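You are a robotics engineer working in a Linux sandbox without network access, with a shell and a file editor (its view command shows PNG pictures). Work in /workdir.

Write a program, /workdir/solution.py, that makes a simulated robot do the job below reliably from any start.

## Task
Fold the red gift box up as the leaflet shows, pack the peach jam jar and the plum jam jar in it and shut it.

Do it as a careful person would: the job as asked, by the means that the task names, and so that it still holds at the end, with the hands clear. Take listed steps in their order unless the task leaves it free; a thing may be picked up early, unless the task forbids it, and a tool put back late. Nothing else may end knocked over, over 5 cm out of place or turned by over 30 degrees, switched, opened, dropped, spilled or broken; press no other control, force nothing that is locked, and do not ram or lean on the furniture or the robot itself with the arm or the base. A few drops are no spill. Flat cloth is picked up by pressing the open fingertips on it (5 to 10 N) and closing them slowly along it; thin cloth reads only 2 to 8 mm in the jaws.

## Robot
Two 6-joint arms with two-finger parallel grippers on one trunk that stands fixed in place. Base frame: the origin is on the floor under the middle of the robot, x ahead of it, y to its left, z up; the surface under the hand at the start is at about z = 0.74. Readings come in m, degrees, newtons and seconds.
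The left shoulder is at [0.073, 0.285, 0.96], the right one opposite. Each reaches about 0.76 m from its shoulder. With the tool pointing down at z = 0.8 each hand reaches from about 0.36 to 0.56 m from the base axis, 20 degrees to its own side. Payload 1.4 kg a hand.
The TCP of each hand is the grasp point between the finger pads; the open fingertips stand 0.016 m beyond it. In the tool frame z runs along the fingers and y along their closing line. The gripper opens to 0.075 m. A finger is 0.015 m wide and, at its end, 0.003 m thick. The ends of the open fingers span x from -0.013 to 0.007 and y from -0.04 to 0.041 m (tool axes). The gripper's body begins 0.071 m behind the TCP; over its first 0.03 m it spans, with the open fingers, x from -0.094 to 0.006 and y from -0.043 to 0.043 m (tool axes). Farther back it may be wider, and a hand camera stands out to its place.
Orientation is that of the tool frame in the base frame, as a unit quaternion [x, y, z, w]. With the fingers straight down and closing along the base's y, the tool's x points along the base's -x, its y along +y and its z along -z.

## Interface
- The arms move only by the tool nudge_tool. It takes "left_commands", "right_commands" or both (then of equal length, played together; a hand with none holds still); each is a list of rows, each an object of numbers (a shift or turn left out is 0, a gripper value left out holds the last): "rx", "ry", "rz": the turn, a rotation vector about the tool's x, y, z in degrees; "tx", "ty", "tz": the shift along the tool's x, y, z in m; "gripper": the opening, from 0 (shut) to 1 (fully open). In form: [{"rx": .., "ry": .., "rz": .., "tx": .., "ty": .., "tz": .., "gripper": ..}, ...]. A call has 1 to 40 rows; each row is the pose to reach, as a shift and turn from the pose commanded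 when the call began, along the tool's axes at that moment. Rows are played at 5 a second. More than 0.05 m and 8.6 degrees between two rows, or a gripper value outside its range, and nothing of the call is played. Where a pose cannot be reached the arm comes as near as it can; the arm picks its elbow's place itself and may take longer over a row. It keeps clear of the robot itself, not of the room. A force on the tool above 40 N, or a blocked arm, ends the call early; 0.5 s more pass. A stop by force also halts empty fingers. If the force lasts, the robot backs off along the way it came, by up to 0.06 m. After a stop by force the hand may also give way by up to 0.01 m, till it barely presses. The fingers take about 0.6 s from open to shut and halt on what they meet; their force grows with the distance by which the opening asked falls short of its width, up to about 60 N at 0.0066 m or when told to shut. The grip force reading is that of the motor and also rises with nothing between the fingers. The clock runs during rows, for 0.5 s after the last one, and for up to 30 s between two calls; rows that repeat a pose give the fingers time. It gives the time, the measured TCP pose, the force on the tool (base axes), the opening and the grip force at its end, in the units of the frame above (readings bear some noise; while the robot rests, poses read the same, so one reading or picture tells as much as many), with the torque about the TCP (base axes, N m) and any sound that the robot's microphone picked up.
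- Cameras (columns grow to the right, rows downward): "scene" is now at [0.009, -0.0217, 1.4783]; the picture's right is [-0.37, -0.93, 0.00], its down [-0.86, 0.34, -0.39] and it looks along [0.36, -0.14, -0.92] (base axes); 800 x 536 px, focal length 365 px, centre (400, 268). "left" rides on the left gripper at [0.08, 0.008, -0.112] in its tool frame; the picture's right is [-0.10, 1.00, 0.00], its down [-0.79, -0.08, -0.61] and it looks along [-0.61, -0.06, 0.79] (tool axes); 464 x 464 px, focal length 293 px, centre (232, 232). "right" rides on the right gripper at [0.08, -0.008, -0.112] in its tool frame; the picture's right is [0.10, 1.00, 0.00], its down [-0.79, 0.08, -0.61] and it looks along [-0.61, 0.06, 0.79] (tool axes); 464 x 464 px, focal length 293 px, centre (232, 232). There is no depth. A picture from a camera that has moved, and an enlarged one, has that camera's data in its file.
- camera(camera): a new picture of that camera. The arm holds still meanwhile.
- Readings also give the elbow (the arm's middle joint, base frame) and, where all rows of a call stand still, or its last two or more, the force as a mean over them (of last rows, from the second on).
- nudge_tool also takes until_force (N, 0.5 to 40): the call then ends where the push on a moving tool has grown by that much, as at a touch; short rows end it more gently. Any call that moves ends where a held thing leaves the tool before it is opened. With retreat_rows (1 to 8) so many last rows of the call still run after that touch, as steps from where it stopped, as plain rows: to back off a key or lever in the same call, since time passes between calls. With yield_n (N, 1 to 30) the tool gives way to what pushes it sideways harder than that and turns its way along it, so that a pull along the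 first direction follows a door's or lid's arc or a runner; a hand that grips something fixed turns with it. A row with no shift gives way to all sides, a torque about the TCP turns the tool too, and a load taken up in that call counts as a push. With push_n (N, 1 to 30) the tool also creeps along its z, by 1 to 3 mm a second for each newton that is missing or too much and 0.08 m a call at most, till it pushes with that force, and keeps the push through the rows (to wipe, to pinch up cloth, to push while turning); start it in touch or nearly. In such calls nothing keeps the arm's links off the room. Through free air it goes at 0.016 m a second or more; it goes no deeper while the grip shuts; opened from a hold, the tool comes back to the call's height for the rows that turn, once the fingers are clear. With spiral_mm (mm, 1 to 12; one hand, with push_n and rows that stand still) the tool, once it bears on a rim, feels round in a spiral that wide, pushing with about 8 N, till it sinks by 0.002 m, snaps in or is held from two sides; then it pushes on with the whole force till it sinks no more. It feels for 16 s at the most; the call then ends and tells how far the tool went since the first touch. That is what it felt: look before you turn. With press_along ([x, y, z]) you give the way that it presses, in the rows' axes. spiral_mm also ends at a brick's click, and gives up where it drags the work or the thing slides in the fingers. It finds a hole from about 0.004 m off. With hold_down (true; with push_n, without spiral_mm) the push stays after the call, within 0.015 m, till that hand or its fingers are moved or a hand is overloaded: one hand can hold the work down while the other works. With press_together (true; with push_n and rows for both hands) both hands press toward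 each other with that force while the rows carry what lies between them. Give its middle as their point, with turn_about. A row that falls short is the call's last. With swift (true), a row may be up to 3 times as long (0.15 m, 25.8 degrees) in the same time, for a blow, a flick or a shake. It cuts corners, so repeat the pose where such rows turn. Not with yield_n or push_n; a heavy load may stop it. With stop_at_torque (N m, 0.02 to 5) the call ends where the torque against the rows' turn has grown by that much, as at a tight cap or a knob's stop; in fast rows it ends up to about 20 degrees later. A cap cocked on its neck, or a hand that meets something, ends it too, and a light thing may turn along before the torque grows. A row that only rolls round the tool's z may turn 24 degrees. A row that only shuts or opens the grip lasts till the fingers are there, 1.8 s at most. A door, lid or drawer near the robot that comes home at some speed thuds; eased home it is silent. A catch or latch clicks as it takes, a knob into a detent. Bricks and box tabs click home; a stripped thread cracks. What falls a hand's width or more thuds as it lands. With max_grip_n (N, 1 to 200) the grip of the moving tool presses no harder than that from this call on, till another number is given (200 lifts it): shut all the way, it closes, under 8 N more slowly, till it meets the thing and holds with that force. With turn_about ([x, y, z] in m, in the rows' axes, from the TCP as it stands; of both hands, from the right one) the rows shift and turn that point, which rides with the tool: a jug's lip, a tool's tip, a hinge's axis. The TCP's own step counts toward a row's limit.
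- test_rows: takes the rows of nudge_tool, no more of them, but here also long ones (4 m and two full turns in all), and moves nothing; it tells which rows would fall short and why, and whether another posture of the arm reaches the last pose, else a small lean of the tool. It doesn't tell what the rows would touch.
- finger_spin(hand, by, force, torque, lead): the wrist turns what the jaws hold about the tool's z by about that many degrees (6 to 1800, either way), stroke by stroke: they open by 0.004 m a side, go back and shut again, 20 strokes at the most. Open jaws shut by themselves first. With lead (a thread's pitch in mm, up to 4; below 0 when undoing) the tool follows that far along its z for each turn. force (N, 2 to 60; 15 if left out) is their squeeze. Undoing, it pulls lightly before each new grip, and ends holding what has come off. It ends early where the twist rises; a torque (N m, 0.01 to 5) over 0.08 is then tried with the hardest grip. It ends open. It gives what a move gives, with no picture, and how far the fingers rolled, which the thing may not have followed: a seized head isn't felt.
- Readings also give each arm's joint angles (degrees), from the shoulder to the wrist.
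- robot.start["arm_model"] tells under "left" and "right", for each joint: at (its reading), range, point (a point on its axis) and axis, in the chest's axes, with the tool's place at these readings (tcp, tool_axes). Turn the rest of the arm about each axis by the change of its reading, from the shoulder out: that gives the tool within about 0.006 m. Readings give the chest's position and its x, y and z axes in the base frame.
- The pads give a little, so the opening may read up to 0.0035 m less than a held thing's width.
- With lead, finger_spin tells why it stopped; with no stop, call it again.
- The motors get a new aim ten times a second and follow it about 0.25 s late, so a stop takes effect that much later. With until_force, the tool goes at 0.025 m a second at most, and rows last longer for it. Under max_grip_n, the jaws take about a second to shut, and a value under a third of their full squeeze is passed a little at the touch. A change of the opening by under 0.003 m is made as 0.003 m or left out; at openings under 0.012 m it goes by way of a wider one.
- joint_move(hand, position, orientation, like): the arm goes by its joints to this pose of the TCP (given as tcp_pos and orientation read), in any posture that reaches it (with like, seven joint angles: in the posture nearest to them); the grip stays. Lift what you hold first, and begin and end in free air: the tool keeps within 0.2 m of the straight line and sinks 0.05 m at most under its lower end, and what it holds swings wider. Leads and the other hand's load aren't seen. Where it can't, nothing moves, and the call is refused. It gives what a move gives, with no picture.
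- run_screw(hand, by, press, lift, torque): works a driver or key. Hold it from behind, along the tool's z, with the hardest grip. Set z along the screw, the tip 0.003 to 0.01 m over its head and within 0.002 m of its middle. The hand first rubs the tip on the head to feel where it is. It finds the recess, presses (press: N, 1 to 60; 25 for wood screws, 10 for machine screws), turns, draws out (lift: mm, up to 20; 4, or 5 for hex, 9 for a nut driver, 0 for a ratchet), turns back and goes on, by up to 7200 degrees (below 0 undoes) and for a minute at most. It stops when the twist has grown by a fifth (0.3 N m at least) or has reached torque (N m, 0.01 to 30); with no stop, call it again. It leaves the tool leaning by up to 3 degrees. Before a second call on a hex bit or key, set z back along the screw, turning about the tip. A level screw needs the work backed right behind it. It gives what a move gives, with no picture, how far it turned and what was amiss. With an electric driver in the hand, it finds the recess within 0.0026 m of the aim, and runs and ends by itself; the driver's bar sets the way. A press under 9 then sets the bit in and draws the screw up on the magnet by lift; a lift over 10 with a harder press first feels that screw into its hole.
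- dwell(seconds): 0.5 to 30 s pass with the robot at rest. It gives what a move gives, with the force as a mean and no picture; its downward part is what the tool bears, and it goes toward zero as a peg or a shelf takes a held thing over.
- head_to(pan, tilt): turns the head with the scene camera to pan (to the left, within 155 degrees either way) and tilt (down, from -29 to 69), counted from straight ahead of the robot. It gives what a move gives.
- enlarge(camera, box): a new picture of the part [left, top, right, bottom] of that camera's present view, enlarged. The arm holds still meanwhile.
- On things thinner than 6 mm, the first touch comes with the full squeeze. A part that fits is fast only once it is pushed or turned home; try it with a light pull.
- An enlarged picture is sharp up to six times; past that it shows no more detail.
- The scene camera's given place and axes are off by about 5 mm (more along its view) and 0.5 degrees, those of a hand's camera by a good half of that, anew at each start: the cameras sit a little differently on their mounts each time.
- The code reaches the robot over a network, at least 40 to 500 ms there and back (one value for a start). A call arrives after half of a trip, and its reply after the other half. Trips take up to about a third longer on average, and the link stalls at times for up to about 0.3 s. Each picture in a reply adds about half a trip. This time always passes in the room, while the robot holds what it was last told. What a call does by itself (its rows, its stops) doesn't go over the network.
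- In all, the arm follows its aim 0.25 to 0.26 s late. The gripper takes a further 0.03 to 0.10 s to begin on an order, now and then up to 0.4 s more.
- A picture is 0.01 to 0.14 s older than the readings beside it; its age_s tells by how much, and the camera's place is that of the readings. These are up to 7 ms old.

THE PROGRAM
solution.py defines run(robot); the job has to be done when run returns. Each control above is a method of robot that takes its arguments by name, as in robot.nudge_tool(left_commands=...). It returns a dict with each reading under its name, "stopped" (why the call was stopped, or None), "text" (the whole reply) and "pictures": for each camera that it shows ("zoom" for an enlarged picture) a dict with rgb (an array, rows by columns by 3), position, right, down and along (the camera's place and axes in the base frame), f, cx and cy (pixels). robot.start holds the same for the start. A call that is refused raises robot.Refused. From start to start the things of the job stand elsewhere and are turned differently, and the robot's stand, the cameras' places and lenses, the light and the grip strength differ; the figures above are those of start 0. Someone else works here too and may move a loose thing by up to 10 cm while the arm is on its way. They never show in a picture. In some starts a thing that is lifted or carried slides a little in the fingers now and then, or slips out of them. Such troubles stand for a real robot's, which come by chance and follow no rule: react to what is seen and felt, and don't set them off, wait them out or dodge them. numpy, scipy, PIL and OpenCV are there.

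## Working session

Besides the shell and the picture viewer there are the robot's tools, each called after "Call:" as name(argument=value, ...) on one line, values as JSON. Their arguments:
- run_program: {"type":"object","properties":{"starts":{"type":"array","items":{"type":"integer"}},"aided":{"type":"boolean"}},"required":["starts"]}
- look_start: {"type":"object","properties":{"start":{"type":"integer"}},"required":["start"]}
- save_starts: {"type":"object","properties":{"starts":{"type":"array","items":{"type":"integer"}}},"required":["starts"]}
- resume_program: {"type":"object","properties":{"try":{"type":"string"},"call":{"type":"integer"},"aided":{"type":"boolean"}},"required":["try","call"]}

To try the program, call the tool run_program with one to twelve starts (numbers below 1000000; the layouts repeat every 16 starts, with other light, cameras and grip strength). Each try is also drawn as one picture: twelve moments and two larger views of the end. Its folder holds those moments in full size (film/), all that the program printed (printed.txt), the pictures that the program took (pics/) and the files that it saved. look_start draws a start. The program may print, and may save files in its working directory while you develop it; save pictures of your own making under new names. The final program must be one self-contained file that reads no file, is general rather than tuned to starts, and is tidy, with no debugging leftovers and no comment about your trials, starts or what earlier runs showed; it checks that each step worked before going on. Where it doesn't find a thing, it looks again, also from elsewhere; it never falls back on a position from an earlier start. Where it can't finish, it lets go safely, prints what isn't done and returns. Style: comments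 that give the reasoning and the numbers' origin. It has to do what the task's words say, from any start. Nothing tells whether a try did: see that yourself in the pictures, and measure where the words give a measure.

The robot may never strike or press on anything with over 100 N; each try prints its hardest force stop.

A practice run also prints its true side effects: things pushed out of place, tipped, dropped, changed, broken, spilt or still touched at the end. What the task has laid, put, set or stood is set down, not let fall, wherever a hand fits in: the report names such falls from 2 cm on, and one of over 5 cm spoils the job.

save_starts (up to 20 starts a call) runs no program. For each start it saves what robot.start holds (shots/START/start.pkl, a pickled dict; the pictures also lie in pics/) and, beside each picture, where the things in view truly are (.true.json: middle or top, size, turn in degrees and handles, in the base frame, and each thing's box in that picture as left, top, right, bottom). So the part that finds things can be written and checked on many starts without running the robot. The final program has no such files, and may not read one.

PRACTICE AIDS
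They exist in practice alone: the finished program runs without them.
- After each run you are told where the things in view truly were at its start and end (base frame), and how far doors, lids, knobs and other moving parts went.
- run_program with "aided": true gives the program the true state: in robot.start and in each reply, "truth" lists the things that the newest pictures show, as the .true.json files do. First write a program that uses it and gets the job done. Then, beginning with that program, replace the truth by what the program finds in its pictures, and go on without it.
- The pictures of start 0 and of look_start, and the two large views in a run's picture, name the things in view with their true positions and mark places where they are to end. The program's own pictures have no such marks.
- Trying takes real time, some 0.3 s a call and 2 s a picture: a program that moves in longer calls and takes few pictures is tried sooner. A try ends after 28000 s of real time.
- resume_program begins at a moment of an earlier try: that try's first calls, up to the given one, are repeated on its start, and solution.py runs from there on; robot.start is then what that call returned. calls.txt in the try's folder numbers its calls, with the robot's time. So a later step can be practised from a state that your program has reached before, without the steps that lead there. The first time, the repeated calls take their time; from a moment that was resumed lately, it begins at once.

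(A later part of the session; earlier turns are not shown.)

```bash
cd /workdir; sed -n 310,498p dev/steps.py
```

```text
    raise_panel(b, name, [((90 * s, 82), (u * s, 85)) for u in (-30, -70)], 52, (16, 13), push, 174, 7)
    look(b, 'left back ear', 'right back ear')


def raise_front(b):
    """Folded to 166 degrees, as far as its ears allow, the wall comes to rest at 89."""
    near = -np.sign(b.box.U[0])
    raise_panel(b, 'front', [((u * near, -56.5), (w * near, 20)) for u, w in ((25, 25), (50, 0))],
                68, (19,), 10.5, 166, 16)
    # The floor has pushed the ears outward.
    b.box = b.box.folded({side + ' front ear': -34 for side in SIDE})
    look(b, 'front', 'left front ear', 'right front ear')


def begin_folding(b):
    """Raises the front wall, for which the blank has to lie sideways in front of the robot.

    Where the hands can't get at the wall, the blank is pushed there, or turned by a back ear.
    """
    box = b.box
    if max(box[side + ' back ear'] for side in SIDE) > 70:
        ways = [(slide, max(360, b.room - 370), 0 if abs(box.yaw) < 90 else 180)]
    else:
        ways = [(shove,)] * (abs(sind(box.yaw)) < 0.5) + [(raise_back_ear, side) for side in SIDE]
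    for step, *arguments in [(shove,)] * bool(box.t[0] > 495) + [(raise_front,), *ways]:
        try:
            return step(b, *arguments)
        except Unfit:
            if not b.parked():
                raise
    shove(b)


def turn_front_ear(b, side):
    """Creases a front ear in the air: it is pinched and rolled round its upright hinge.

    The wrist cannot roll it all the way from where it points outward, so this may take two goes.
    """
    s, name = SIDE[side], side + ' front ear'

    def roll(n, most, facing):
        start = b.box
        box = start.folded({'front': 90})   # the upright fingers draw the wall upright
        grip = astride(box, name, 135 * s, -98, facing * s, 0)
        rest = rest_angle(most) if most > 100 else box[name] + rest_angle(most - box[name])
        pinch(b, n, grip, 34)
        angles = [*np.arange(box[name], most, 7), most, most]
        b.go(n, [carried(grip, box, box.folded({name: a}), on=name) for a in angles], deg=8.3)
        show(b, n, 'rolled')
        angles = [*np.arange(most, rest, -7), rest]
        b.go(n, [carried(grip, box, box.folded({name: a}), on=name) for a in angles], deg=8.3)
        unbrace(b, OTHER[n])
        unpinch(b, n, 20)
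        b.box = start.folded({name: rest})
        show(b, n, 'rest')

    def work(most, n, hold, R, opening):
        brace(b, OTHER[n], b.box.at(*hold), R, opening, 12)
        b.first(lambda facing: roll(n, most, facing), [(1,), (-1,)])
        b.park(n, OTHER[n])

    b.first(work, [(most, side, hold, *stance) for most in (170, 90, 60, 50, 40) if most > b.box[name] + 40
                   for hold in ((-60 * s, 90), (-60 * s, 170), (-150 * s, 0)) for stance in stances(OTHER[side])[:3]])
    look(b, name)


def raise_back(b):
    """Cranks the back wall up by its ears, hand over hand, and keeps hold of it.

    The wall cannot be folded over like the front one, since the lid hangs on it, so it would not
    stay up. A hand turns with its ear, up to a pitch of 50 degrees. The wall is left 2 degrees
    short of upright, so that the wings clear the side walls as these are rolled in.
    """

    def stage(n, holder, pitch, limit):
        box, name = b.box, n + ' back ear'
        grip = astride(box.folded({name: 91}), name, 122 * SIDE[n], 96.5, SIDE[n], pitch)
        tipped, start = box['floor'], box['back'] - box['floor']
        most = min(start + limit - max(pitch, 0), 88)
        pinch(b, n, grip, 34, alone=not holder)
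        if holder:
            b.go(n, [grip.but(force=-3 * Z)])
            unpinch(b, holder)
            b.park(holder)
        # The push keeps the floor down; while the grip is behind the crease, a harder one would twist it loose.
        states = {a: box.folded({'floor': max(tipped - a, 0), 'back': max(a, tipped)})
                  for a in np.linspace(start, most, 12)}
        b.go(n, [carried(grip, box, state, -Z * np.interp(a, (20, 60), (4, 6)), 'back') for a, state in states.items()])
        show(b, n, 'cranked %.0f' % most)
        goal = fitted(b, b.box.placed(BOX_X, box.t[1], box.yaw))
        if goal.apart(box) > 10:
            push = unit(goal.t - box.t) * 1.5 - Z * 3
            b.go(n, [carried(grip, box, b.box, push, 'back'), carried(grip, box, goal, push, 'back'),
                     carried(grip, box, goal, -5 * Z, 'back')], step=10)
            show(b, n, 'shifted')

    n, holder = 'right', None
    for _ in range(6):
        try:
            pitches = range(int(max(-16, b.box['back'] - 44)), 40, 4)
            b.first(stage, [(n, holder, pitch, limit) for pitch in pitches for limit in (50, 44) if limit > pitch + 9])
            n, holder = OTHER[n], n
        except Failed as error:
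            if b.arms[n].holding or not holder:
                raise
            print('    gripping anew:', error)
            trouble(b, 'stage', error)
            let_go(b, n)
            b.park(n)
        look(b, 'back')
        if b.box['back'] > 83:
            return holder
    raise Failed('the back wall would not come up')


def roll_side(b, n):
    """Rolls a side wall up and over the ears till its tabs click, and keeps hold of it.

    The other hand holds the box and tips it, so that the fingers get under the flat wall. One
    fingertip then raises the wall and leads the inner wall over the top and down, while the other
    finger keeps the outer wall from springing back. At last the jaws squeeze both together.
    Places across the box are those of the blank: the wall's crease is at 93, its free edge at 234.
    """
    s, m, box = SIDE[n], OTHER[n], b.box
    out, axis = box.U * s, -box.V * s
    hold, latched = b.arms[m].aim, b.clicks + 2
    low = 11   # the fingertips pass midway under the lifted edge; leaning forward, they would jam on the table

    def work(pitch, steep):
        def at(u, z, lean, opening, force=(0, 0, 0), angles=None):
            """The pose that has the inner finger's tip at this place."""
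            late = np.interp(sum(angles), (60, 150), (0, 1)) if angles else 0
            R = turn(axis, -lean) @ leaning(-box.V, -box.V, pitch + (45 - pitch) * late)
            apart = R[:, 1] * np.sign(R[:, 1] @ out) * (opening / 2 + 1.5)
            state = box.folded(dict(zip((n + ' outer', n + ' top', n + ' inner'), angles))) if angles else None
            return Pose(box.at(u * s, 8 + 26 * late, z) + apart, R, opening, force, state)

        def leading(outer, over, lean, opening=None):
            """The inner fingertip on the inner wall, which is turned by over from the outer one."""
            angles = (outer, min(over, 90), max(over - 90, 0))
            state = box.folded(dict(zip((n + ' outer', n + ' top', n + ' inner'), angles)))
            face = state.axes(n + ' inner')[:, 2]
            reach = np.interp(over, (125, 155), (42, 48))
            tip = state.at((168 + reach) * s, 8, 0, n + ' inner') - face * (1.5 + 3 * abs(face[2]))
            u, _, z = box.R.T @ (tip - box.t) * (s, 1, 1)
            if opening is None:
                opening = max((96.3 - u) / cosd(lean) - 3, 0)
            force = np.interp(over, (10, 25), (1.2, 3))
            return at(u, z, lean, opening, face * force, angles)

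        def wedging(outer):
            """The wall's free edge on the back of the shut fingers, 25 mm from their tips."""
            u = 93.3 + 141 * cosd(outer) - 25 * sind(steep) + 4.5 * cosd(steep)
            z = 141 * sind(outer) - 25 * cosd(steep) - 4.5 * sind(steep)
            return at(u, max(z, low), steep, 0, -out * 1.0 + Z * 0.6, (outer, 0, 0))

        tipped = box.turned(turn(axis, 5.5), box.at(-93.3 * s, 0))
        b.go(m, [carried(hold, box, tipped, -3 * Z)], deg=2, touch=PALM)
        b.travel(n, at(256, 30, steep, 0))
        b.go(n, [at(252, low, steep, 0), at(220, low, steep, 0), wedging(12).but(force=(0, 0, 0))], step=8)
        show(b, n, 'under')
        b.go(m, [carried(hold, box, box.folded({n + ' outer': 12}), -8 * Z)], deg=2, touch=PALM)
        show(b, n, 'level')
        # The soft arm trails its rows; between these parts it catches up.
        for part in ([wedging(a) for a in range(14, 90 - steep, 6)],
                     [leading(a, 8, 30, 0) for a in range(95 - steep, 91, 6)],
                     [leading(90, a, 28, np.interp(a, (10, 50), (0, 70))) for a in range(10, 51, 10)],
                     [leading(90, a, 28, np.interp(a, (80, 100), (70, 56))) for a in range(60, 101, 10)],
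                     [leading(90, a, np.interp(a, (100, 150), (28, 0))) for a in range(109, 131, 7)],
                     [leading(90, a, np.interp(a, (100, 150), (28, 0))) for a in range(137, 173, 7)]):
            b.go(n, part, step=10, max_grip_n=60)
            show(b, n, 'roll %s' % [round(part[-1].box[n + k]) for k in (' outer', ' top', ' inner')])
        clamp = at(88.4, 28, 0, 0, angles=(90, 90, 90))
        b.go(n, [clamp.but(-Z * 3)] * 5, max_grip_n=60, touch=PALM)
        show(b, n, 'clamped')
        for _ in range(5):
            # Two walls and an ear are 9 mm thick. If the tabs jam on the floor short of that, a lower grip frees them.
            if b.arms[n].width < 11:
                seat(clamp)
            loose = max(b.arms[n].width + 4, 14)
            b.go(n, [clamp.but(-Z * 12, loose)] * 3 + [clamp.but(-Z * 8, loose)] * 2, touch=PALM)
            b.go(n, [clamp.but(-Z * 8)] * 5, max_grip_n=60, touch=PALM)
            show(b, n, 'held')
            if b.rehearsing or b.clicks >= latched:
                b.arms[n].holding, b.box = clamp, b.box.folded({n + ' top': 81, n + ' inner': 99})
                return
        raise Failed('the tabs of the %s wall have not clicked' % n)

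    def seat(clamp):
```

```bash
cd /workdir; sed -n 1,420p dev/core.py
```

```text
"""Folds the gift box from its flat blank, packs the two jars in it and shuts it.

The program keeps a model of the box, the floor's place and the angle of each crease, and measures
it in the scene camera's pictures after every step. What to do next is judged from that model
alone, so a step that has not worked, or a thing that has been moved, is simply taken up again.
Each step is rehearsed on models of the arms and the box, in one posture after another, and only
a posture that fits is played. The arms' readings are off by some degrees, so they are calibrated
first, with the hand cameras and the flat blank as their target.

The order is the leaflet's: front and back wall up, ears in, side walls up and rolled in, jars in,
wings and tuck folded, lid shut. The ears are creased before the back wall is raised, since that
wall has to be held from then on.
"""
import re
from collections import Counter
from functools import cached_property, lru_cache
from math import cos, radians, sin

import cv2
import numpy as np
from scipy.optimize import least_squares
from scipy.spatial.transform import Rotation

# Lengths are in mm, angles in degrees and forces in N throughout.
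X, Y, Z = np.eye(3)
TABLE = 740.0   # the table's top, as the task gives it
SIDE = {'left': -1, 'right': 1}
OTHER = {'left': 'right', 'right': 'left'}


    """A planned motion cannot be played."""


class Failed(Exception):
    """A step did not give the result that it should."""


class Moved(Exception):
    """A thing is no longer where the step was planned for."""


# ---------------------------------------------------------------- geometry

def sind(a):
    return sin(radians(a))


def cosd(a):
    return cos(radians(a))


def wrap(a):
    return (a + 180) % 360 - 180


def unit(v):
    return np.asarray(v, float) / np.linalg.norm(v)


def level(v):
    return unit(v * (1, 1, 0))


def cross(a, b):
    return np.array([a[1] * b[2] - a[2] * b[1], a[2] * b[0] - a[0] * b[2], a[0] * b[1] - a[1] * b[0]])


def turn(axis, deg):
    """The rotation about a unit axis; written out, since rehearsals need it very often."""
    x, y, z = axis.tolist()
    c, s = cosd(deg), sind(deg)
    k = 1 - c
    return np.array([[c + k * x * x, k * x * y - s * z, k * x * z + s * y],
                     [k * x * y + s * z, c + k * y * y, k * y * z - s * x],
                     [k * x * z - s * y, k * y * z + s * x, c + k * z * z]])


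def rotvec(R):
    return np.degrees(Rotation.from_matrix(R).as_rotvec())


def spin(w):
    """The rotation of a rotation vector."""
    size = np.linalg.norm(w)
    return turn(np.asarray(w) / size, size) if size > 1e-9 else np.eye(3)


def upright(camera):
    """Tool axes with the fingers straight down and the camera on the given side."""
    return np.c_[camera, cross(-Z, camera), -Z]


def leaning(camera, toward, lean):
    """Tool axes for a hand whose wrist leans toward a level direction."""
    return turn(cross(Z, toward), lean) @ upright(camera)


# ---------------------------------------------------------------- the box
# The blank's outline, measured in enlarged pictures. u runs along the front wall, v from the
# front wall to the lid. Each panel: name, parent, a point and the axis of its crease, outline.
# A side wall is a chain of three: outer wall, narrow top, inner wall.

CARD = 3.0   # thickness


def panel_table():
    def whole(half):
        return half + [(-u, v) for u, v in half[::-1]]

    ear = [(90, 59.5), (138, 59.5), (142, 63.5), (142, 106.5), (117.3, 120.7), (90, 122.3)]
    wing = [(82, 127.2), (91, 128.3), (100, 131.5), (108.5, 136.8), (121, 147), (131.5, 160),
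            (140.6, 173.2), (140.6, 207.2), (82, 228)]
    tuck = [(77.2, 234.3), (77.2, 275), (75.9, 282.4), (70.8, 290), (63.9, 294.8), (55.8, 296.5)]
    table = [('floor', None, (0, 56.5), -X, whole([(93.3, -56.5), (93.3, 56.5)])),
             ('front', 'floor', (0, -56.5), -X, whole([(90, -56.5), (90, -124.4)])),
             ('back', 'floor', (0, 56.5), X, whole([(90, 56.5), (90, 124.6)])),
             ('lid', 'back', (0, 124.6), X, whole([(82.3, 124.6), (82.3, 234.3)])),
             ('tuck', 'lid', (0, 234.3), X, whole(tuck))]
    for side, s in SIDE.items():
        for name, parent, u, outline in (
                ('front ear', 'front', 90, [(u, -v) for u, v in ear]),
                ('back ear', 'back', 90, ear),
                ('outer', 'floor', 93.3, [(93.3, -58.3), (161.3, -58.3), (161.3, 58.3), (93.3, 58.3)]),
                ('top', side + ' outer', 161.3, [(161.3, -54), (168.1, -53.7), (168.1, 53.7), (161.3, 54)]),
                ('inner', side + ' top', 168.1, [(168.1, -53.7), (233.6, -50.6), (233.6, 50.6), (168.1, 53.7)]),
                ('wing', 'lid', 82, wing)):
            table.append((side + ' ' + name, parent, (u * s, 0), -s * Y, [(s * a, b) for a, b in outline]))
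    return table


def sides_of(outline):
    """Outward normals and offsets of a convex outline's sides, padded to twelve."""
    a = np.array(outline, float)
    d = np.roll(a, -1, 0) - a
    n = np.c_[d[:, 1], -d[:, 0]] / np.linalg.norm(d, axis=1)[:, None]
    n *= np.sign(((a - a.mean(0)) * n).sum(1))[:, None]
    return np.resize(np.c_[n, (a * n).sum(1)], (12, 3))


PANELS = panel_table()
PANEL = {p[0]: i for i, p in enumerate(PANELS)}
PARENT = [PANEL.get(p[1]) for p in PANELS]
HINGE = np.array([(*p[2], CARD / 2) for p in PANELS])
AXIS = np.array([p[3] for p in PANELS])
OUTLINE = [np.array(p[4], float) for p in PANELS]
SIDES = np.array([sides_of(p[4]) for p in PANELS])


def rest_angle(most):
    """Where a crease comes to rest: it is elastic up to 13 degrees and keeps 58 % of the rest."""
    return np.sign(most) * 0.58 * max(abs(most) - 13, 0)


class Box:
    """The floor's place and all crease angles. Never changed; the methods give new ones.

    The floor's own angle is that by which it has tipped up about its back crease.
    """

    def __init__(self, R, t, angles=None):
        self.R, self.t = R, np.array(t, float)
        self.angles = np.zeros(len(PANELS)) if angles is None else angles
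        self.U, self.V = R[:, 0], R[:, 1]
        self.yaw = np.degrees(np.arctan2(R[1, 0], R[0, 0]))
        self._frames = None

    def __getitem__(self, name):
        return self.angles[PANEL[name]]

    def frames(self):
        """For each panel the rotation and shift from blank coordinates to the base frame."""
        if self._frames is None:
            R, t = [], []
            for axis, hinge, angle, j in zip(AXIS, HINGE, self.angles, PARENT):
                r, (R0, t0) = turn(axis, angle), (self.R, self.t) if j is None else (R[j], t[j])
                R.append(R0 @ r)
                t.append(t0 + R0 @ (hinge - r @ hinge))
            self._frames = np.array(R), np.array(t)
        return self._frames

    def flat_sides(self):
        """The side walls that are still to be rolled in. One that isn't latched falls back to 45 degrees."""
        return [side for side in SIDE if self[side + ' outer'] < 70]

    def at(self, u, v, z=0.0, on='floor'):
        """Where a point of the blank now is; z counts from the outer face of the panel that it is on."""
        R, t = self.frames()
        return R[PANEL[on]] @ (u, v, z) + t[PANEL[on]]

    def axes(self, name):
        return self.frames()[0][PANEL[name]]

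    def folded(self, changes):
        angles = self.angles.copy()
        for name, angle in changes.items():
            angles[PANEL[name]] = angle
        return Box(self.R, self.t, angles)

    def placed(self, x, y, yaw):
        return Box(turn(Z, yaw), (x, y, TABLE), self.angles)

    def turned(self, R, about):
        return Box(R @ self.R, about + R @ (self.t - about), self.angles)

    def apart(self, other):
        """How far the floor's corners lie from those of another box, at the most."""
        return np.linalg.norm(self.t - other.t) + 110 * radians(abs(wrap(self.yaw - other.yaw)))

    def corners(self):
        R, t = self.frames()
        return np.vstack([o @ R[i][:, :2].T + t[i] for i, o in enumerate(OUTLINE)])

    def distance(self, points):
        """Distance of each point from the nearest panel."""
        R, t = self.frames()
        local = (points - t[:, None]) @ R
        beside = (local[..., :2] @ SIDES[..., :2].transpose(0, 2, 1) - SIDES[:, None, :, 2]).max(2)
        above = np.abs(local[..., 2] - CARD / 2) - CARD / 2
        return np.hypot(np.maximum(beside, 0), np.maximum(above, 0)).min(0)


# ---------------------------------------------------------------- the arms
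# Link lengths and joint ranges are those of robot.start["arm_model"]. Poses here are those of
# the fingertips, TIP beyond the TCP.

TIP = 16.0
FLANGE = np.array([[0, 0, 1.0], [0, 1, 0], [-1, 0, 0]])
WRIST_TO_TIP = np.array([44, 0, 166.4 + TIP])
LOWEST = np.array([-148, -88, 2, -88, 2, -118.0])
HIGHEST = np.array([173, 118, 175, 88, 178, 118.0])
# The joints are soft. These three are properties of the arm, measured by the force readings and the hand cameras.
MASS = np.array([1.2, 0.9, 0.4, 0.35, 0.7])          # kg, from the upper arm to the hand
STIFFNESS = np.radians([80, 80, 80, 10, 10, 10.0])   # N m per degree of lag behind the command
FLEX = np.array([0.05, 0.05, 0.07, 0.55, 0.9, 0])    # degrees per N m that the readings miss


def chain(hand, q):
    """Fingertip, tool axes, and a point and the axis of each joint."""
    s = SIDE[hand]
    p, R, points, axes = np.array([60, -300 * s, 960.0]), np.eye(3), [], []
    links = ((s * Z, 0, (20, 0, 0)), (Y, 0, (0, 0, 264)), (Y, -90, (245, 0, 60)), (Y, 0, (73.9, 0, 0)),
             (-s * Z, -90, (0, 0, 0)), (s * X, 0, (0, 0, 0)))
    for angle, (axis, zero, link) in zip(q, links):
        points.append(p)
        axes.append(R @ axis)
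        R = R @ turn(axis, angle + zero)
        p = p + R @ link
    R = R @ FLANGE
    return p + R @ WRIST_TO_TIP, R, np.array(points), np.array(axes)


def joints(hand, p, R):
    """Joint angles for a fingertip pose, elbow up."""
    s = SIDE[hand]
    wrist = p - R @ WRIST_TO_TIP - (60, -300 * s, 960)
    heading = np.arctan2(wrist[1], wrist[0])
    M = turn(Z, -np.degrees(heading)) @ R @ FLANGE.T
    yaw, pitch = np.arcsin(np.clip(M[1, 0], -1, 1)), np.arctan2(-M[2, 0], M[0, 0])
    roll = np.arctan2(-M[1, 2], M[1, 1])
    out, up = np.hypot(*wrist[:2]) - 20 - 73.9 * np.cos(pitch), wrist[2] + 73.9 * np.sin(pitch)
    a, b, d = 264, np.hypot(245, 60), np.hypot(out, up)
    if not 40 < d < a + b - 2:
        raise Unfit('out of reach')
    shoulder = np.pi / 2 - np.arctan2(up, out) - np.arccos((a * a + d * d - b * b) / (2 * a * d))
    elbow = np.pi - np.arccos((a * a + b * b - d * d) / (2 * a * b)) + np.arctan2(60, 245)
    return np.degrees([s * heading, shoulder, elbow, pitch - shoulder - elbow + np.pi / 2,
                       np.pi / 2 - s * yaw, s * roll])


def weight_torque(R, points, axes):
    """N m that the weight of the links beyond it puts on each joint."""
    P = points
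    middles = np.array([(P[1] + P[2]) / 2, (P[2] + P[3]) / 2, (P[3] + P[4]) / 2, P[4], P[4] + R[:, 2] * 60])
    first = (0, 0, 1, 2, 3, 4)
    return np.array([cross(MASS[k:] @ (middles[k:] - P[j]), -9.81 * Z) @ axes[j]
                     for j, k in enumerate(first)]) / 1000


# The hand as balls (x, y, z, radius in the fingertip frame), from its pictures: a finger is a
# blade that widens at 42 degrees away from the camera; then come the rail, motor and camera.
FINGER = np.array([(x, r, -d, r) for d, r, xs in (
    (2, 1.6, (4, -5)), (12, 2.2, (3, -5, -13)), (24, 3, (2, -10, -23)), (38, 4.5, (1, -16, -33)),
    (52, 7, (-1, -22, -43)), (64, 9.5, (-4, -28, -52))) for x in xs])
BODY = np.array([(x, y, -84, 14) for x in (-8, -32, -56, -80) for y in (-31, -10, 10, 31)]
                + [(-44, 0, -115, 34), (-44, 0, -145, 38), (10, 0, -130, 12), (32, 0, -132, 12),
                   (54, 0, -132, 12), (88, 0, -133, 24)])
HAND_RADII = np.r_[FINGER[:, 3].repeat(2), BODY[:, 3]]
ARM_RADII = np.array([44, 38, 50, 48, 45, 45, 55, 65, 55, 45, 45, 45, 45.0])
# How many of the balls, from the first on, may touch things: none, fingers, palm too, whole hand.
NOTHING, BLADES = 0, 2 * len(FINGER)
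PALM, HAND = BLADES + 16, BLADES + len(BODY)


@lru_cache(64)
def shape(hand, *angles_and_opening):
    """Middles and radii of the balls that fill an arm."""
    *q, opening = angles_and_opening
    p, R, P, A = chain(hand, q)
    one = FINGER + (0, opening / 2, 0, 0)
    tool = np.vstack([np.stack([one, one * (1, -1, 1, 1)], 1).reshape(-1, 4), BODY])
    f = np.linspace(0, 1, 6)[:, None]
    middles = np.vstack([p + tool[:, :3] @ R.T, P[4], P[4] + cross(P[4] - P[3], A[3]) * 0.96,
                         P[3] + (P[2] - P[3]) * f, P[2] + (P[1] - P[2]) * f[1:]])
    return middles, np.r_[HAND_RADII, ARM_RADII]


def between(one, other):
    """The narrowest gap between two sets of balls."""
    (a, ra), (b, rb) = one, other
    return (np.linalg.norm(a[:, None] - b, axis=2) - ra[:, None] - rb).min()


class Pose:
    """Fingertip place, tool axes, opening, the force to exert, and the box as it should then be.

    The force acts at the fingertips, or away from them by lever.
    """

    def __init__(self, p, R, opening=0.0, force=(0, 0, 0), box=None, lever=0.0):
        self.p, self.R, self.opening = np.array(p, float), R, opening
        self.force, self.box, self.lever = np.array(force, float), box, lever

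    def but(self, shift=0.0, opening=None, force=None, box=None, lever=None):
        return Pose(self.p + shift, self.R, self.opening if opening is None else opening,
                    self.force if force is None else force, box, self.lever if lever is None else lever)

    def back(self, by, opening=None):
        return self.but(-self.R[:, 2] * by, opening, (0, 0, 0))

    def towards(self, other, f):
        return Pose(self.p + (other.p - self.p) * f, self.R @ spin(rotvec(self.R.T @ other.R) * f),
                    self.opening + (other.opening - self.opening) * f,
                    self.force + (other.force - self.force) * f, other.box if f > 0.5 else self.box,
                    other.lever)


def given_frame(picture):
    """A camera's axes and place, as the robot reads them."""
    axes = np.c_[picture['right'], picture['down'], picture['along']]
    return Rotation.from_matrix(axes).as_matrix(), np.array(picture['position']) * 1000


# What an arm's readings may be off by, as mean and spread: the six joints' zeros, the shoulder's
# shift and tilt, and the shift and turn of the hand camera on its mount. The spreads add up to the
# 2 to 6 degrees at the fingertips and the 3 mm and 0.3 degrees at the camera that the maker states.
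ERROR_MEAN = np.r_[np.zeros(10), -0.8, np.zeros(6)]
ERROR_SPREAD = np.r_[[2.0] * 6, 15, 8, 5, 0.4, 0.6, [2.8] * 3, [0.3] * 3]
UNLOADED = Pose(np.zeros(3), np.eye(3))


class Arm:
    """Turns wanted true poses into commands, and readings into true poses."""

    def __init__(self, name, start):
        self.name, self.shots, self.holding = name, [], None
        self.aim = UNLOADED.but(opening=start[name + '_grip_width'] * 1000)
        self.adopt(ERROR_MEAN)
        self.read(start)
        self.settle()
        (p, R), (axes, eye) = chain(name, self.q)[:2], given_frame(start['pictures'][name])
        self.mount = R.T @ axes, R.T @ (eye - p)

    def adopt(self, errors):
        shoulder = np.array([60, -300 * SIDE[self.name], 960])
        self.errors, self.tilt = errors, spin((*errors[9:11], 0))
        self.shift = errors[6:9] + shoulder - self.tilt @ shoulder

    def place(self, q):
        p, R = chain(self.name, q)[:2]
        return self.tilt @ p + self.shift, self.tilt @ R

    def angles(self, pose):
        return joints(self.name, self.tilt.T @ (pose.p - self.shift), self.tilt.T @ pose.R)

    def balls(self, q, opening):
        middles, radii = shape(self.name, *q, opening)
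        return middles @ self.tilt.T + self.shift, radii

    def deflection(self, q, pose):
        """What the true joint angles have over the read ones, and the joints' load."""
        p, R, points, axes = chain(self.name, q)
        load = np.cross(axes, p + pose.lever - points) @ pose.force / 1000
        return self.errors[:6] + FLEX * (weight_torque(R, points, axes) - load), load

    def true(self, q, pose=UNLOADED):
        return q + self.deflection(q, pose)[0]

    def read(self, reply):
        R = Rotation.from_quat(reply[self.name + '_orientation']).as_matrix()
        self.q = joints(self.name, np.array(reply[self.name + '_tcp_pos']) * 1000 + R[:, 2] * TIP, R)
        self.force = np.array(reply[self.name + '_wrist_force'])
        self.width = reply[self.name + '_grip_width'] * 1000
        self.p, self.R = self.place(self.true(self.q, self.aim))

    @property
    def lag(self):
        """From the fingertips to where they should be."""
        return self.aim.p - self.p

    def settle(self, command=None):
        """Takes note of a command that was not given in rows; after a stop it is the measured pose."""
        self.command = self.q if command is None else command
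        self.aim = Pose(*self.place(self.true(self.command)), self.aim.opening)

    def reading(self, picture):
        """The joint readings at which a picture of the hand camera was taken."""
        axes, eye = given_frame(picture)
        R = axes @ self.mount[0].T
        return joints(self.name, eye - R @ self.mount[1], R)

    def camera(self, q):
        p, R = self.place(self.true(q))
        return R @ self.mount[0] @ spin(self.errors[14:]), p + R @ (self.mount[1] + self.errors[11:14])

    def calibrate(self):
        """Finds the errors with which the hand camera would have seen the blank where it truly lay.

        A shot holds the readings, the blank as seen from the camera, the true blank, and weights.
        """
```

```bash
cd /workdir; sed -n 420,680p dev/core.py; cat dev/truth.py; cat dev/end.py
```

```text
        """

        def misfit(errors):
            self.adopt(errors)
            parts = [(errors - ERROR_MEAN) / ERROR_SPREAD]
            for q, seen, true, weights in self.shots:
                R, eye = self.camera(q)
                off = weights @ np.r_[eye + R @ seen.t - true.t, rotvec(R @ seen.R @ true.R.T)]
                size = off @ off / 15 + 1e-9   # a shot that fits badly counts for less
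                parts.append(off * np.sqrt(np.log1p(size) / size))
            return np.concatenate(parts)

        self.adopt(least_squares(misfit, self.errors, x_scale=ERROR_SPREAD, max_nfev=10, ftol=1e-3).x)
        self.settle(self.command)

    def solve(self, pose):
        """True and commanded joint angles, and the lag by which the soft joints exert the force."""
        q = self.angles(pose)
        extra, load = self.deflection(q, pose)
        return q, q - extra + load / STIFFNESS, load / STIFFNESS

    def rows(self, poses, step, deg):
        """The poses and their solutions, with more in between so that no row is over step and deg long."""
        out, before, (p0, R0) = [], self.aim, chain(self.name, self.command)[:2]
        for pose in poses:
            end = self.solve(pose)
            p1, R1 = chain(self.name, end[1])[:2]
            count = int(max(np.linalg.norm(p1 - p0) / step, np.linalg.norm(rotvec(R0.T @ R1)) / deg)) + 1
            for i in range(1, count):
                inner = before.towards(pose, i / count)
                out.append((inner, *self.solve(inner)))
            out.append((pose, *end))
            before, p0, R0 = pose, p1, R1
        return out

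    def encode(self, rows):
        """The rows as nudge_tool takes them: from the last command, in its tool axes, for the TCP."""
        p0, R0 = chain(self.name, self.command)[:2]
        out = []
        for pose, _, command, _ in rows:
            p, R = chain(self.name, command)[:2]
            shift = R0.T @ (p - R[:, 2] * TIP - p0 + R0[:, 2] * TIP) / 1000
            values = (*shift, *rotvec(R0.T @ R), np.clip(pose.opening / 75, 0, 1))
            out.append(dict(zip(('tx', 'ty', 'tz', 'rx', 'ry', 'rz', 'gripper'), map(float, values))))
        return out

    def swing(self, poses):
        """Way points that join the poses by turning the joints evenly."""
        out, q0, w0 = [], self.angles(self.aim), self.aim.opening
        for pose in poses:
            q1, w1 = self.angles(pose), pose.opening
            count = int((np.abs(q1 - q0) / (5, 5, 5, 6, 6, 7)).max()) + 1
            out += [Pose(*self.place(q0 + (q1 - q0) * i / count), w0 if 2 * i < count else w1)
                    for i in range(1, count + 1)]
            q0, w0 = q1, w1
        return out


# At rest the hands are out of the scene camera's way, and each has the whole middle to itself.
PARK = {name: Pose((292, -478 * s, 955), turn(Z, -20 * s) @ leaning(-X, -X, 8)) for name, s in SIDE.items()}
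JAR_RADIUS, JAR_HEIGHT = 27.0, 42.0   # measured in pictures and by the jaws


class Bot:
    """Both arms and what is known of the table. Every step is rehearsed before it is played."""

    def __init__(self, robot):
        self.robot, self.reply = robot, robot.start
        self.arms = {name: Arm(name, robot.start) for name in SIDE}
        self.box, self.overview = None, None
        self.jars = {}          # the places of those that stand on the table
        self.packed = {}        # the u of those in the box
        self.room = None        # the x of the leaflet's foot
        self.margin = 0         # added to every clearance
        self.rehearsing = None  # or 'quick', which leaves out the ways through the air, or 'full'
        self.clicks = 0         # heard so far; each tab clicks once
        self.unfit = 0          # how many plans in a row have not fitted
        self.tries, self.failures = Counter(), Counter()

    def first(self, step, options):
        """Plays step(*option) with the first option that passes a quick and a full rehearsal.

        Options that have failed when they were played come last.
        """
        why = 'no posture fits'
        for i in sorted(range(len(options)), key=lambda i: self.failures[step.__qualname__, i]):
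            saved = [dict(vars(arm)) for arm in self.arms.values()], self.box, self.jars, self.rehearsing
            try:
                if self.rehearsing:
                    return step(*options[i])
                for self.rehearsing in ('quick', 'full'):
                    step(*options[i])
                    self.restore(*saved)
            except Exception as error:
                self.restore(*saved)
                if not isinstance(error, Unfit):
                    raise
                why = str(error)
                trace(self, step, options[i], why)
                continue
            trace(self, step, options[i], None)
            try:
                return step(*options[i])
            except (Failed, Unfit):
                self.failures[step.__qualname__, i] += 1
                raise
        raise Unfit(why)

    def restore(self, arms, *knowledge):
        for arm, state in zip(self.arms.values(), arms):
            vars(arm).update(state)
        self.box, self.jars, self.rehearsing = knowledge

    def check(self, state, moving, box, touch):
        """Raises Unfit if the arms in this state would meet anything.

        What has passed its rehearsal is checked more loosely when it is played, so that the few
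        millimetres by which the two differ cannot break off a step half way.
        """
        slack = 0 if self.rehearsing else 1
        true = {n: self.arms[n].balls(q, pose.opening) for n, (pose, q, _, _) in state.items()}
        told = {n: shape(n, *command, pose.opening) for n, (pose, _, command, _) in state.items()}
        for n in moving:
            _, _, command, lag = state[n]
            if min((command - LOWEST).min(), (HIGHEST - command).min()) < (4 + min(self.margin, 0) / 2) * (1 - slack):
                raise Unfit('joint limit')
            # The robot keeps commanded poses off its base plate and the hand off the upper arm.
            c, r = told[n][0], told[n][1] + 12 * (np.arange(len(told[n][1])) == HAND - 1)   # the camera has corners
            for x, z, share in ((158, 888, 0.85), (132, 915, 1)):
                gap = np.hypot(np.maximum(c[:-9, 0] - x, 0), np.maximum(c[:-9, 2] - z, 0)) - share * r[:-9]
                if gap.min() < -8 * slack:
                    raise Unfit('own body')
            if not self.rehearsing:
                continue
            if between((c[:HAND], HAND_RADII), (c[-5:], r[-5:])) < 15:
                raise Unfit('own shoulder')
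            # An arm counts as blocked where a joint lags by 12 degrees or the hand by 20.
            if np.abs(lag).max() > 11.4 or np.hypot(lag[1:4].sum(), lag[4]) > 18.3:
                raise Unfit('load')
            c, r = true[n][0][touch:], true[n][1][touch:] + self.margin
            if (c[:, 2] - r).min() < TABLE + 2:
                raise Unfit('table')
            if (c[:, 0] + r - 0.2 * (c[:, 2] - TABLE)).max() > self.room:   # it leans back
                raise Unfit('leaflet')
            if (box.distance(c) - r).min() < (0.5 if touch else 3):
                raise Unfit('box')
            for jar in self.jars.values():
                beside = np.hypot(*(c - jar)[:, :2].T) - JAR_RADIUS
                if (np.hypot(np.maximum(beside, 0), np.maximum(c[:, 2] - jar[2] - JAR_HEIGHT, 0)) - r).min() < 5:
                    raise Unfit('jar')
        if min(between(*true.values()), between(*told.values())) < 8 - 16 * slack:
            raise Unfit('other arm')

    def check_way(self, n, rows):
        """Raises Unfit if a free hand would graze the card between its rows.

        On its way it keeps 10 mm clear; only near its first and last pose may it be closer.
        """
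        arm = self.arms[n]
        rows = [(arm.aim, arm.angles(arm.aim)), *rows]
        way = np.array([arm.balls(q, pose.opening)[0][:HAND] for pose, q, *_ in rows])
        c = np.concatenate([way[1:] + (way[:-1] - way[1:]) * f for f in (0, 1 / 3, 2 / 3)])
        ends = np.minimum(*(np.linalg.norm(c - way[i], axis=2) for i in (0, -1)))
        gap = self.box.distance(c.reshape(-1, 3)).reshape(ends.shape) - HAND_RADII
        if (gap < np.minimum(ends / 6 - 2, 10)).any():
            raise Unfit('box')

    def move(self, paths, step=20, deg=6, touch=BLADES, **options):
        """Plays a list of poses for each hand named in paths, in step with each other.

        A row lasts 0.2 s, so step and deg set the speed, and a repeated pose is a pause.
        """
        if self.rehearsing:
            step, deg = (40, 15) if touch else (25, 12)
        rows = {n: self.arms[n].rows(poses, step, deg) for n, poses in paths.items()}
        count = max(len(r) for r in rows.values())
        rows = {n: r + r[-1:] * (count - len(r)) for n, r in rows.items()}
        state = {n: (a.aim, a.angles(a.aim), a.command, 0) for n, a in self.arms.items()}
        box = self.box
        for i in range(count):
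            for n in rows:
                state[n] = rows[n][i]
                box = state[n][0].box or box
            self.check(state, rows, box, touch)
        for n in rows if self.rehearsing and not touch else ():
            self.check_way(n, rows[n])
        for i in range(0, count, 40):   # the most rows of a call
            part = {n: r[i:i + 40] for n, r in rows.items()}
            orders = {} if self.rehearsing else {n + '_commands': self.arms[n].encode(r) for n, r in part.items()}
            for n, r in part.items():
                arm = self.arms[n]
                arm.aim, arm.command = r[-1][0].but(), r[-1][2]
                arm.p, arm.R, arm.width = arm.aim.p, arm.aim.R, max(arm.aim.opening, CARD)
            if not orders:
                continue
            self.note(self.robot.nudge_tool(**orders, **options))
            stopped, text = self.reply['stopped'], self.reply['text']
            if stopped or 'out of reach' in text:
                for n in SIDE if stopped else part:
                    self.arms[n].settle()
                # Card that was merely between the fingers may leave them; the move then goes on.
                lost = re.search(r'row (\d+) \((\w+) hand\): the held thing left', text)
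                if not lost or self.arms[lost[2]].holding:
                    raise Failed(stopped or 'the arm fell short')
                rest = {n: [row[0] for row in rows.get(n, [])[i + int(lost[1]):]] or [state[n][0]] for n in SIDE}
                self.move(rest, step, deg, touch, **options)
                break
        self.box = box

    def note(self, reply):
        self.reply = reply
        self.clicks += ''.join(re.findall('heard:.*', reply['text'])).count('click')
        for arm in self.arms.values():
            arm.read(reply)
        spy(self, reply)

    def go(self, n, poses, **options):
        self.move({n: poses}, **options)

    def travel(self, n, goal):
        """Takes a free hand through the air, over whatever is in the way."""
        arm, out = self.arms[n], -Y * SIDE[n]
        if self.rehearsing == 'quick':
            arm.aim, arm.command = goal, arm.solve(goal)[1]
            return self.go(n, [goal], touch=NOTHING)
        here = arm.aim.but(force=(0, 0, 0))

        def ways(end):
            return [[], [end.but(Z * 40)], [end.back(40)], [end.but(out * 90 + Z * 35)], [end.but(out * 120 + Z * 10)]]

        routes = [ways(here)[i] + ways(goal)[j] for i, j in sorted(np.ndindex(5, 5), key=max)]
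        routes += [leave + [PARK[n]] + arrive for leave, arrive in zip(ways(here)[1:], ways(goal)[1:])]
        self.first(lambda via: self.go(n, arm.swing([*via, goal]), step=48, deg=8.3, touch=NOTHING),
                   [(via,) for via in routes])

    def parked(self, *names):
        return all(np.linalg.norm(self.arms[n].aim.p - PARK[n].p) < 40 for n in names or SIDE)

    def park(self, *names):
        for n in names or SIDE:
            if not self.parked(n):
                self.travel(n, PARK[n])

    def home(self):
        """Lets the robot itself take both hands from free air to their places of rest."""
        # The outer hand goes first, and one that the other hand has barred gets a second turn.
        waiting = sorted(SIDE, key=lambda n: self.arms[n].p[1] * SIDE[n]) * 2
        while waiting:
            n = waiting.pop(0)
            q = self.arms[n].solve(PARK[n])[1]
            p, R = chain(n, q)[:2]
            try:
                self.note(self.robot.joint_move(hand=n, position=((p - R[:, 2] * TIP) / 1000).tolist(),
                                                orientation=Rotation.from_matrix(R).as_quat().tolist(),
                                                like=[float(a) for a in (*q[:2], 0, *q[2:])]))
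            except self.robot.Refused:
                continue
            self.arms[n].settle(None if self.reply['stopped'] else q)
            if not self.reply['stopped'] and n in waiting:
                waiting.remove(n)


# ---------------------------------------------------------------- DEV: truth and log
import os, time, pickle, traceback
np.set_printoptions(precision=1, suppress=True, linewidth=200)
LOG=open('log.txt','w'); DRY=False; TRUE={}; ANG={}; FRESH=set(); GAUGE=[np.eye(3),np.zeros(3)]; OVERRIDE=False; CNT=Counter()
def log(*a): print(*a,file=LOG); LOG.flush()
def dump(kind,d):
    CNT[kind]+=1; os.makedirs('data',exist_ok=True); pickle.dump(d,open('data/%s%03d.pkl'%(kind,CNT[kind]),'wb'))
def trace(b,step,option,why):
    if 'travel' in step.__qualname__ or ('shoot' in step.__qualname__ and not DRY): return
    if not why or (DRY and not b.rehearsing): log('   no' if why else 'FIT',step.__qualname__.replace('.<locals>',''),[o if isinstance(o,(str,dict)) else np.round(o[:,2] if np.ndim(o)==2 else o,2).tolist() if isinstance(o,(int,float,tuple,np.ndarray,np.number)) else '.' for o in option],why or '')
def spy(b,r):
    extra=[l for l in r.get('text','').split('\n') if l and not l.startswith(('left_','right_','chest','head','t:','left joints','right joints','stops so far'))]
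    if extra and 'nudge' not in extra[0] and not r.get('pictures'): log('  TEXT',extra)
def absorb(r):
    FRESH.clear()
    for t in r.get('truth',[]):
        k=t['name'].replace('red gift box ',''); TRUE[k]=t
        if 'now' in t:
            k=k.replace('wall top','top').replace(' wall','').replace('lid wing','wing').replace(' flap',''); ANG[k]=t['now']; FRESH.add(k)
def ab(k): return ''.join(w[0] for w in k.split()).upper() if ' ' in k else k
def angles(): return ' '.join('%s=%.0f'%(ab(k),ANG[k]) for k in sorted(FRESH) if abs(ANG[k])>1.6)
def gauged(t): p=GAUGE[0]@(np.array(t['centre'])*1000)+GAUGE[1]; p[2]=TABLE; return p
def true_state():
    t=TRUE['red gift box']; box=Box(GAUGE[0]@turn(Z,t['yaw']),gauged(t)).folded(ANG)
    if 8<t.get('tilt',0)<40 and abs(t['tilt']-box['back'])<6: box=box.folded({'floor':t['tilt']}); box=Box(box.R,box.t-(box.at(0,0,1.5)-box.t)*(1,1,0),box.angles)
    return box
def show(b,n,tag=''):
    if b.rehearsing or DRY: return
    a=b.arms[n]; L=b.box.R.T; tail=''
    if TRUE: t=true_state(); tail='| %s | box %s %d %s'%(angles(),(L@(t.t-b.box.t))[:2].round(0),round(wrap(t.yaw-b.box.yaw)),TRUE['red gift box']['tilt'])
    log(tag,n[0],'t%.0f'%b.reply['t'],'tip',L@(a.p-b.box.t),'err',L@(a.p-a.aim.p),'F',L@a.force,'w%.1f/%.0f'%(a.width,b.reply[n+'_grip_force']),tail)
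def shot(b,n,view,seen,found):
    a=b.arms[n]; log('shot',n[0],'found %d/%d'%(found.sum(),len(found)),'off',(seen.t+seen.R@seen.R.T@(a.p-seen.t)*0+seen.R@b.box.R.T@(a.p-b.box.t)-a.p),rotvec(seen.R@b.box.R.T),'lag',a.q-a.command,'dp',a.p-a.aim.p)
    dump('sag',(n,a.q,a.command))
def jarlog(b,name,place,plain):
    log('jar seen',name,'%.2f'%plain,'vs scene',(place-b.jars[name])[:2],'vs truth',(place-gauged(TRUE[name+' jam jar']))[:2] if TRUE else '')
def trouble(b,where,e):
    if not DRY and where!='retreat': b.robot.enlarge(camera='scene',box=[220,110,580,420]); log('PIC',b.robot.n,angles())
    log('TROUBLE',where,repr(e),'t%.0f'%b.reply['t'],[(f.name,f.lineno) for f in traceback.extract_tb(e.__traceback__) if f.name not in('first','work','go','<lambda>')][-5:])
_track=track
def track(view,box,doubtful):
    got,share=_track(view,box,doubtful); caller=traceback.extract_stack()[-2].name
    est=' '.join('%s=%.0f'%(ab(k),got[k]) for k in PANEL if abs(got[k])>2.5)
    if not TRUE: log('see',caller,'%.2f'%share,got.t[:2],'%.1f'%got.yaw,est); t=None
    else:
        t=true_state(); d={k:got[k]-t[k] for k in FRESH}; worst={ab(k):round(v) for k,v in d.items() if abs(v)>2.5}
        bad=got.apart(t)>5 or (caller=='look' and any(abs(v)>7+5*('ear' in k) for k,v in d.items() if 'top' not in k and 'inner' not in k))
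        log('SEE-BAD' if bad else 'see',caller,CNT['look']+1,'%.2f'%share,(got.t-t.t)[:2],'%.1f'%wrap(got.yaw-t.yaw),worst or '')
        if bad and OVERRIDE: got,share=got.placed(*t.t[:2],t.yaw).folded({k:t[k] for k in [*FRESH,'floor']}),1
    dump('look',dict(pic=dict(LAST[0],rgb=cv2.imencode('.png',LAST[0]['rgb'])[1]),R=view.R,eye=view.eye,free=cv2.imencode('.png',np.uint8(view.free))[1],prior=(box.R,box.t,box.angles),doubtful=doubtful,true=t and (t.R,t.t,t.angles),fresh=set(FRESH),caller=caller))
    return got,share
LAST=[None]
class Counted:
    def __init__(s,robot,n=0): s._r,s.n,s.start=robot,n,robot.start; s.Refused=getattr(robot,'Refused',KeyError); absorb(robot.start)
    def __getattr__(s,k):
        def f(**kw):
            r=getattr(s._r,k)(**kw); s.n+=1; absorb(r or {})
            if r and r.get('pictures'): LAST[0]=list(r['pictures'].values())[-1]
            return r
        return f
def startno(): return int(os.getcwd().split('start')[-1]) if 'start' in os.getcwd() else int(os.environ.get('ST',2))
def checkpoint(b,step):
    tag=step if isinstance(step,str) else step[0].__name__+''.join('_'+a for a in step[1:] if isinstance(a,str)) if step else 'done'
    est=' '.join('%s=%.0f'%(ab(k),b.box[k]) for k in PANEL if abs(b.box[k])>2.5)
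    if DRY: return log('--',tag,b.box.t[:2].round(0),round(b.box.yaw),est)
    def flat(v): return ('Pose',dict(vars(v),box=None)) if isinstance(v,Pose) else ('Box',v.R,v.t,v.angles) if isinstance(v,Box) else v
    d={k:v for k,v in vars(b).items() if k not in('robot','reply','arms','box','overview','tries')}
    arms={n:dict({k:flat(v) for k,v in vars(a).items()},shots=[tuple(map(flat,s)) for s in a.shots]) for n,a in b.arms.items()}
    tries={(k[0].__name__,*k[1:]):v for k,v in b.tries.items()}; o=b.overview
    os.makedirs('ck',exist_ok=True); pickle.dump((d,arms,flat(b.box),tries,(o.R,o.eye),b.robot.n,TRUE,ANG,GAUGE),open(f'ck/{b.robot.n}.pkl','wb'))
    log('==',tag,'call',b.robot.n,'t%.0f'%b.reply['t'],'cpu%.0f'%time.process_time(),b.box.t[:2].round(0),round(b.box.yaw),est,'| jars',{k:(p-gauged(TRUE[k+' jam jar']))[:2].round(0).tolist() for k,p in b.jars.items() if np.linalg.norm(p-gauged(TRUE[k+' jam jar']))>3.5} if TRUE else '',{k:round(v) for k,v in b.packed.items()} or '')
def resume(robot,run,call):
    d,arms,box,tries,frame,n,t,a,g=pickle.load(open(f'/workdir/runs/{run}/ck/{call}.pkl','rb'))
    def un(v): return Pose(**v[1]) if isinstance(v,tuple) and isinstance(v[0],str) and v[0]=='Pose' else Box(*v[1:]) if isinstance(v,tuple) and isinstance(v[0],str) and v[0]=='Box' else v
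    b=Bot.__new__(Bot); b.unfit=0; vars(b).update(d); b.robot,b.reply,b.box=Counted(robot,n),robot.start,un(box); TRUE.update(t); ANG.update(a); GAUGE[:]=g; b.arms={}
    for k,st in arms.items(): b.arms[k]=Arm.__new__(Arm); vars(b.arms[k]).update({x:un(v) for x,v in st.items() if x!='shots'},shots=[tuple(map(un,s)) for s in st['shots']])
    b.tries=Counter({(globals()[k[0]],*k[1:]):v for k,v in tries.items() if k[0] in globals()})
    class F: R,eye=frame
    b.overview=F
    if not DRY: scene_view(b)
    return b
def begin(robot):
    b=Bot(Counted(robot)); b.home(); survey(b)
    if TRUE:
        t=true_state(); GAUGE[0]=b.box.R@t.R.T; GAUGE[1]=b.box.t-GAUGE[0]@t.t
        log('survey',(b.box.t-t.t)[:2],'%.1f'%wrap(b.box.yaw-t.yaw),'room',b.room,'vs',[590,780,720,620,720,760,625,670,750,600,740,710,770,720,690,680][startno()%16])
    return b
def run(robot):
    if DRY: return main(robot)
    try: main(robot)
    except Exception as e:
        log('ERROR',repr(e),[(f.name,f.lineno) for f in traceback.extract_tb(e.__traceback__) if f.name!='first'])
        robot.camera(camera='scene')


def undone(b):
    """What is missing from the finished box, as it was last seen."""
    box = b.box or Box(np.eye(3), np.zeros(3))
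    return (['the %s wall is not up' % wall for wall in ('front', 'back') if box[wall] < 70]
            + ['the %s wall is not rolled in' % side for side in box.flat_sides()]
            + ['the %s jar is not packed' % name for name in JARS if name not in b.packed]
            + ['the lid is not shut'])


def run(robot):
    b = Bot(robot)
    try:
        b.home()
        survey(b)
        work(b)
        print('Done: the box is folded, holds both jars and is shut.')
    except Exception as error:
        print('Giving up: %s. Not done: %s.' % (error, '; '.join(undone(b))))
        if b.box:
            retreat(b)
```

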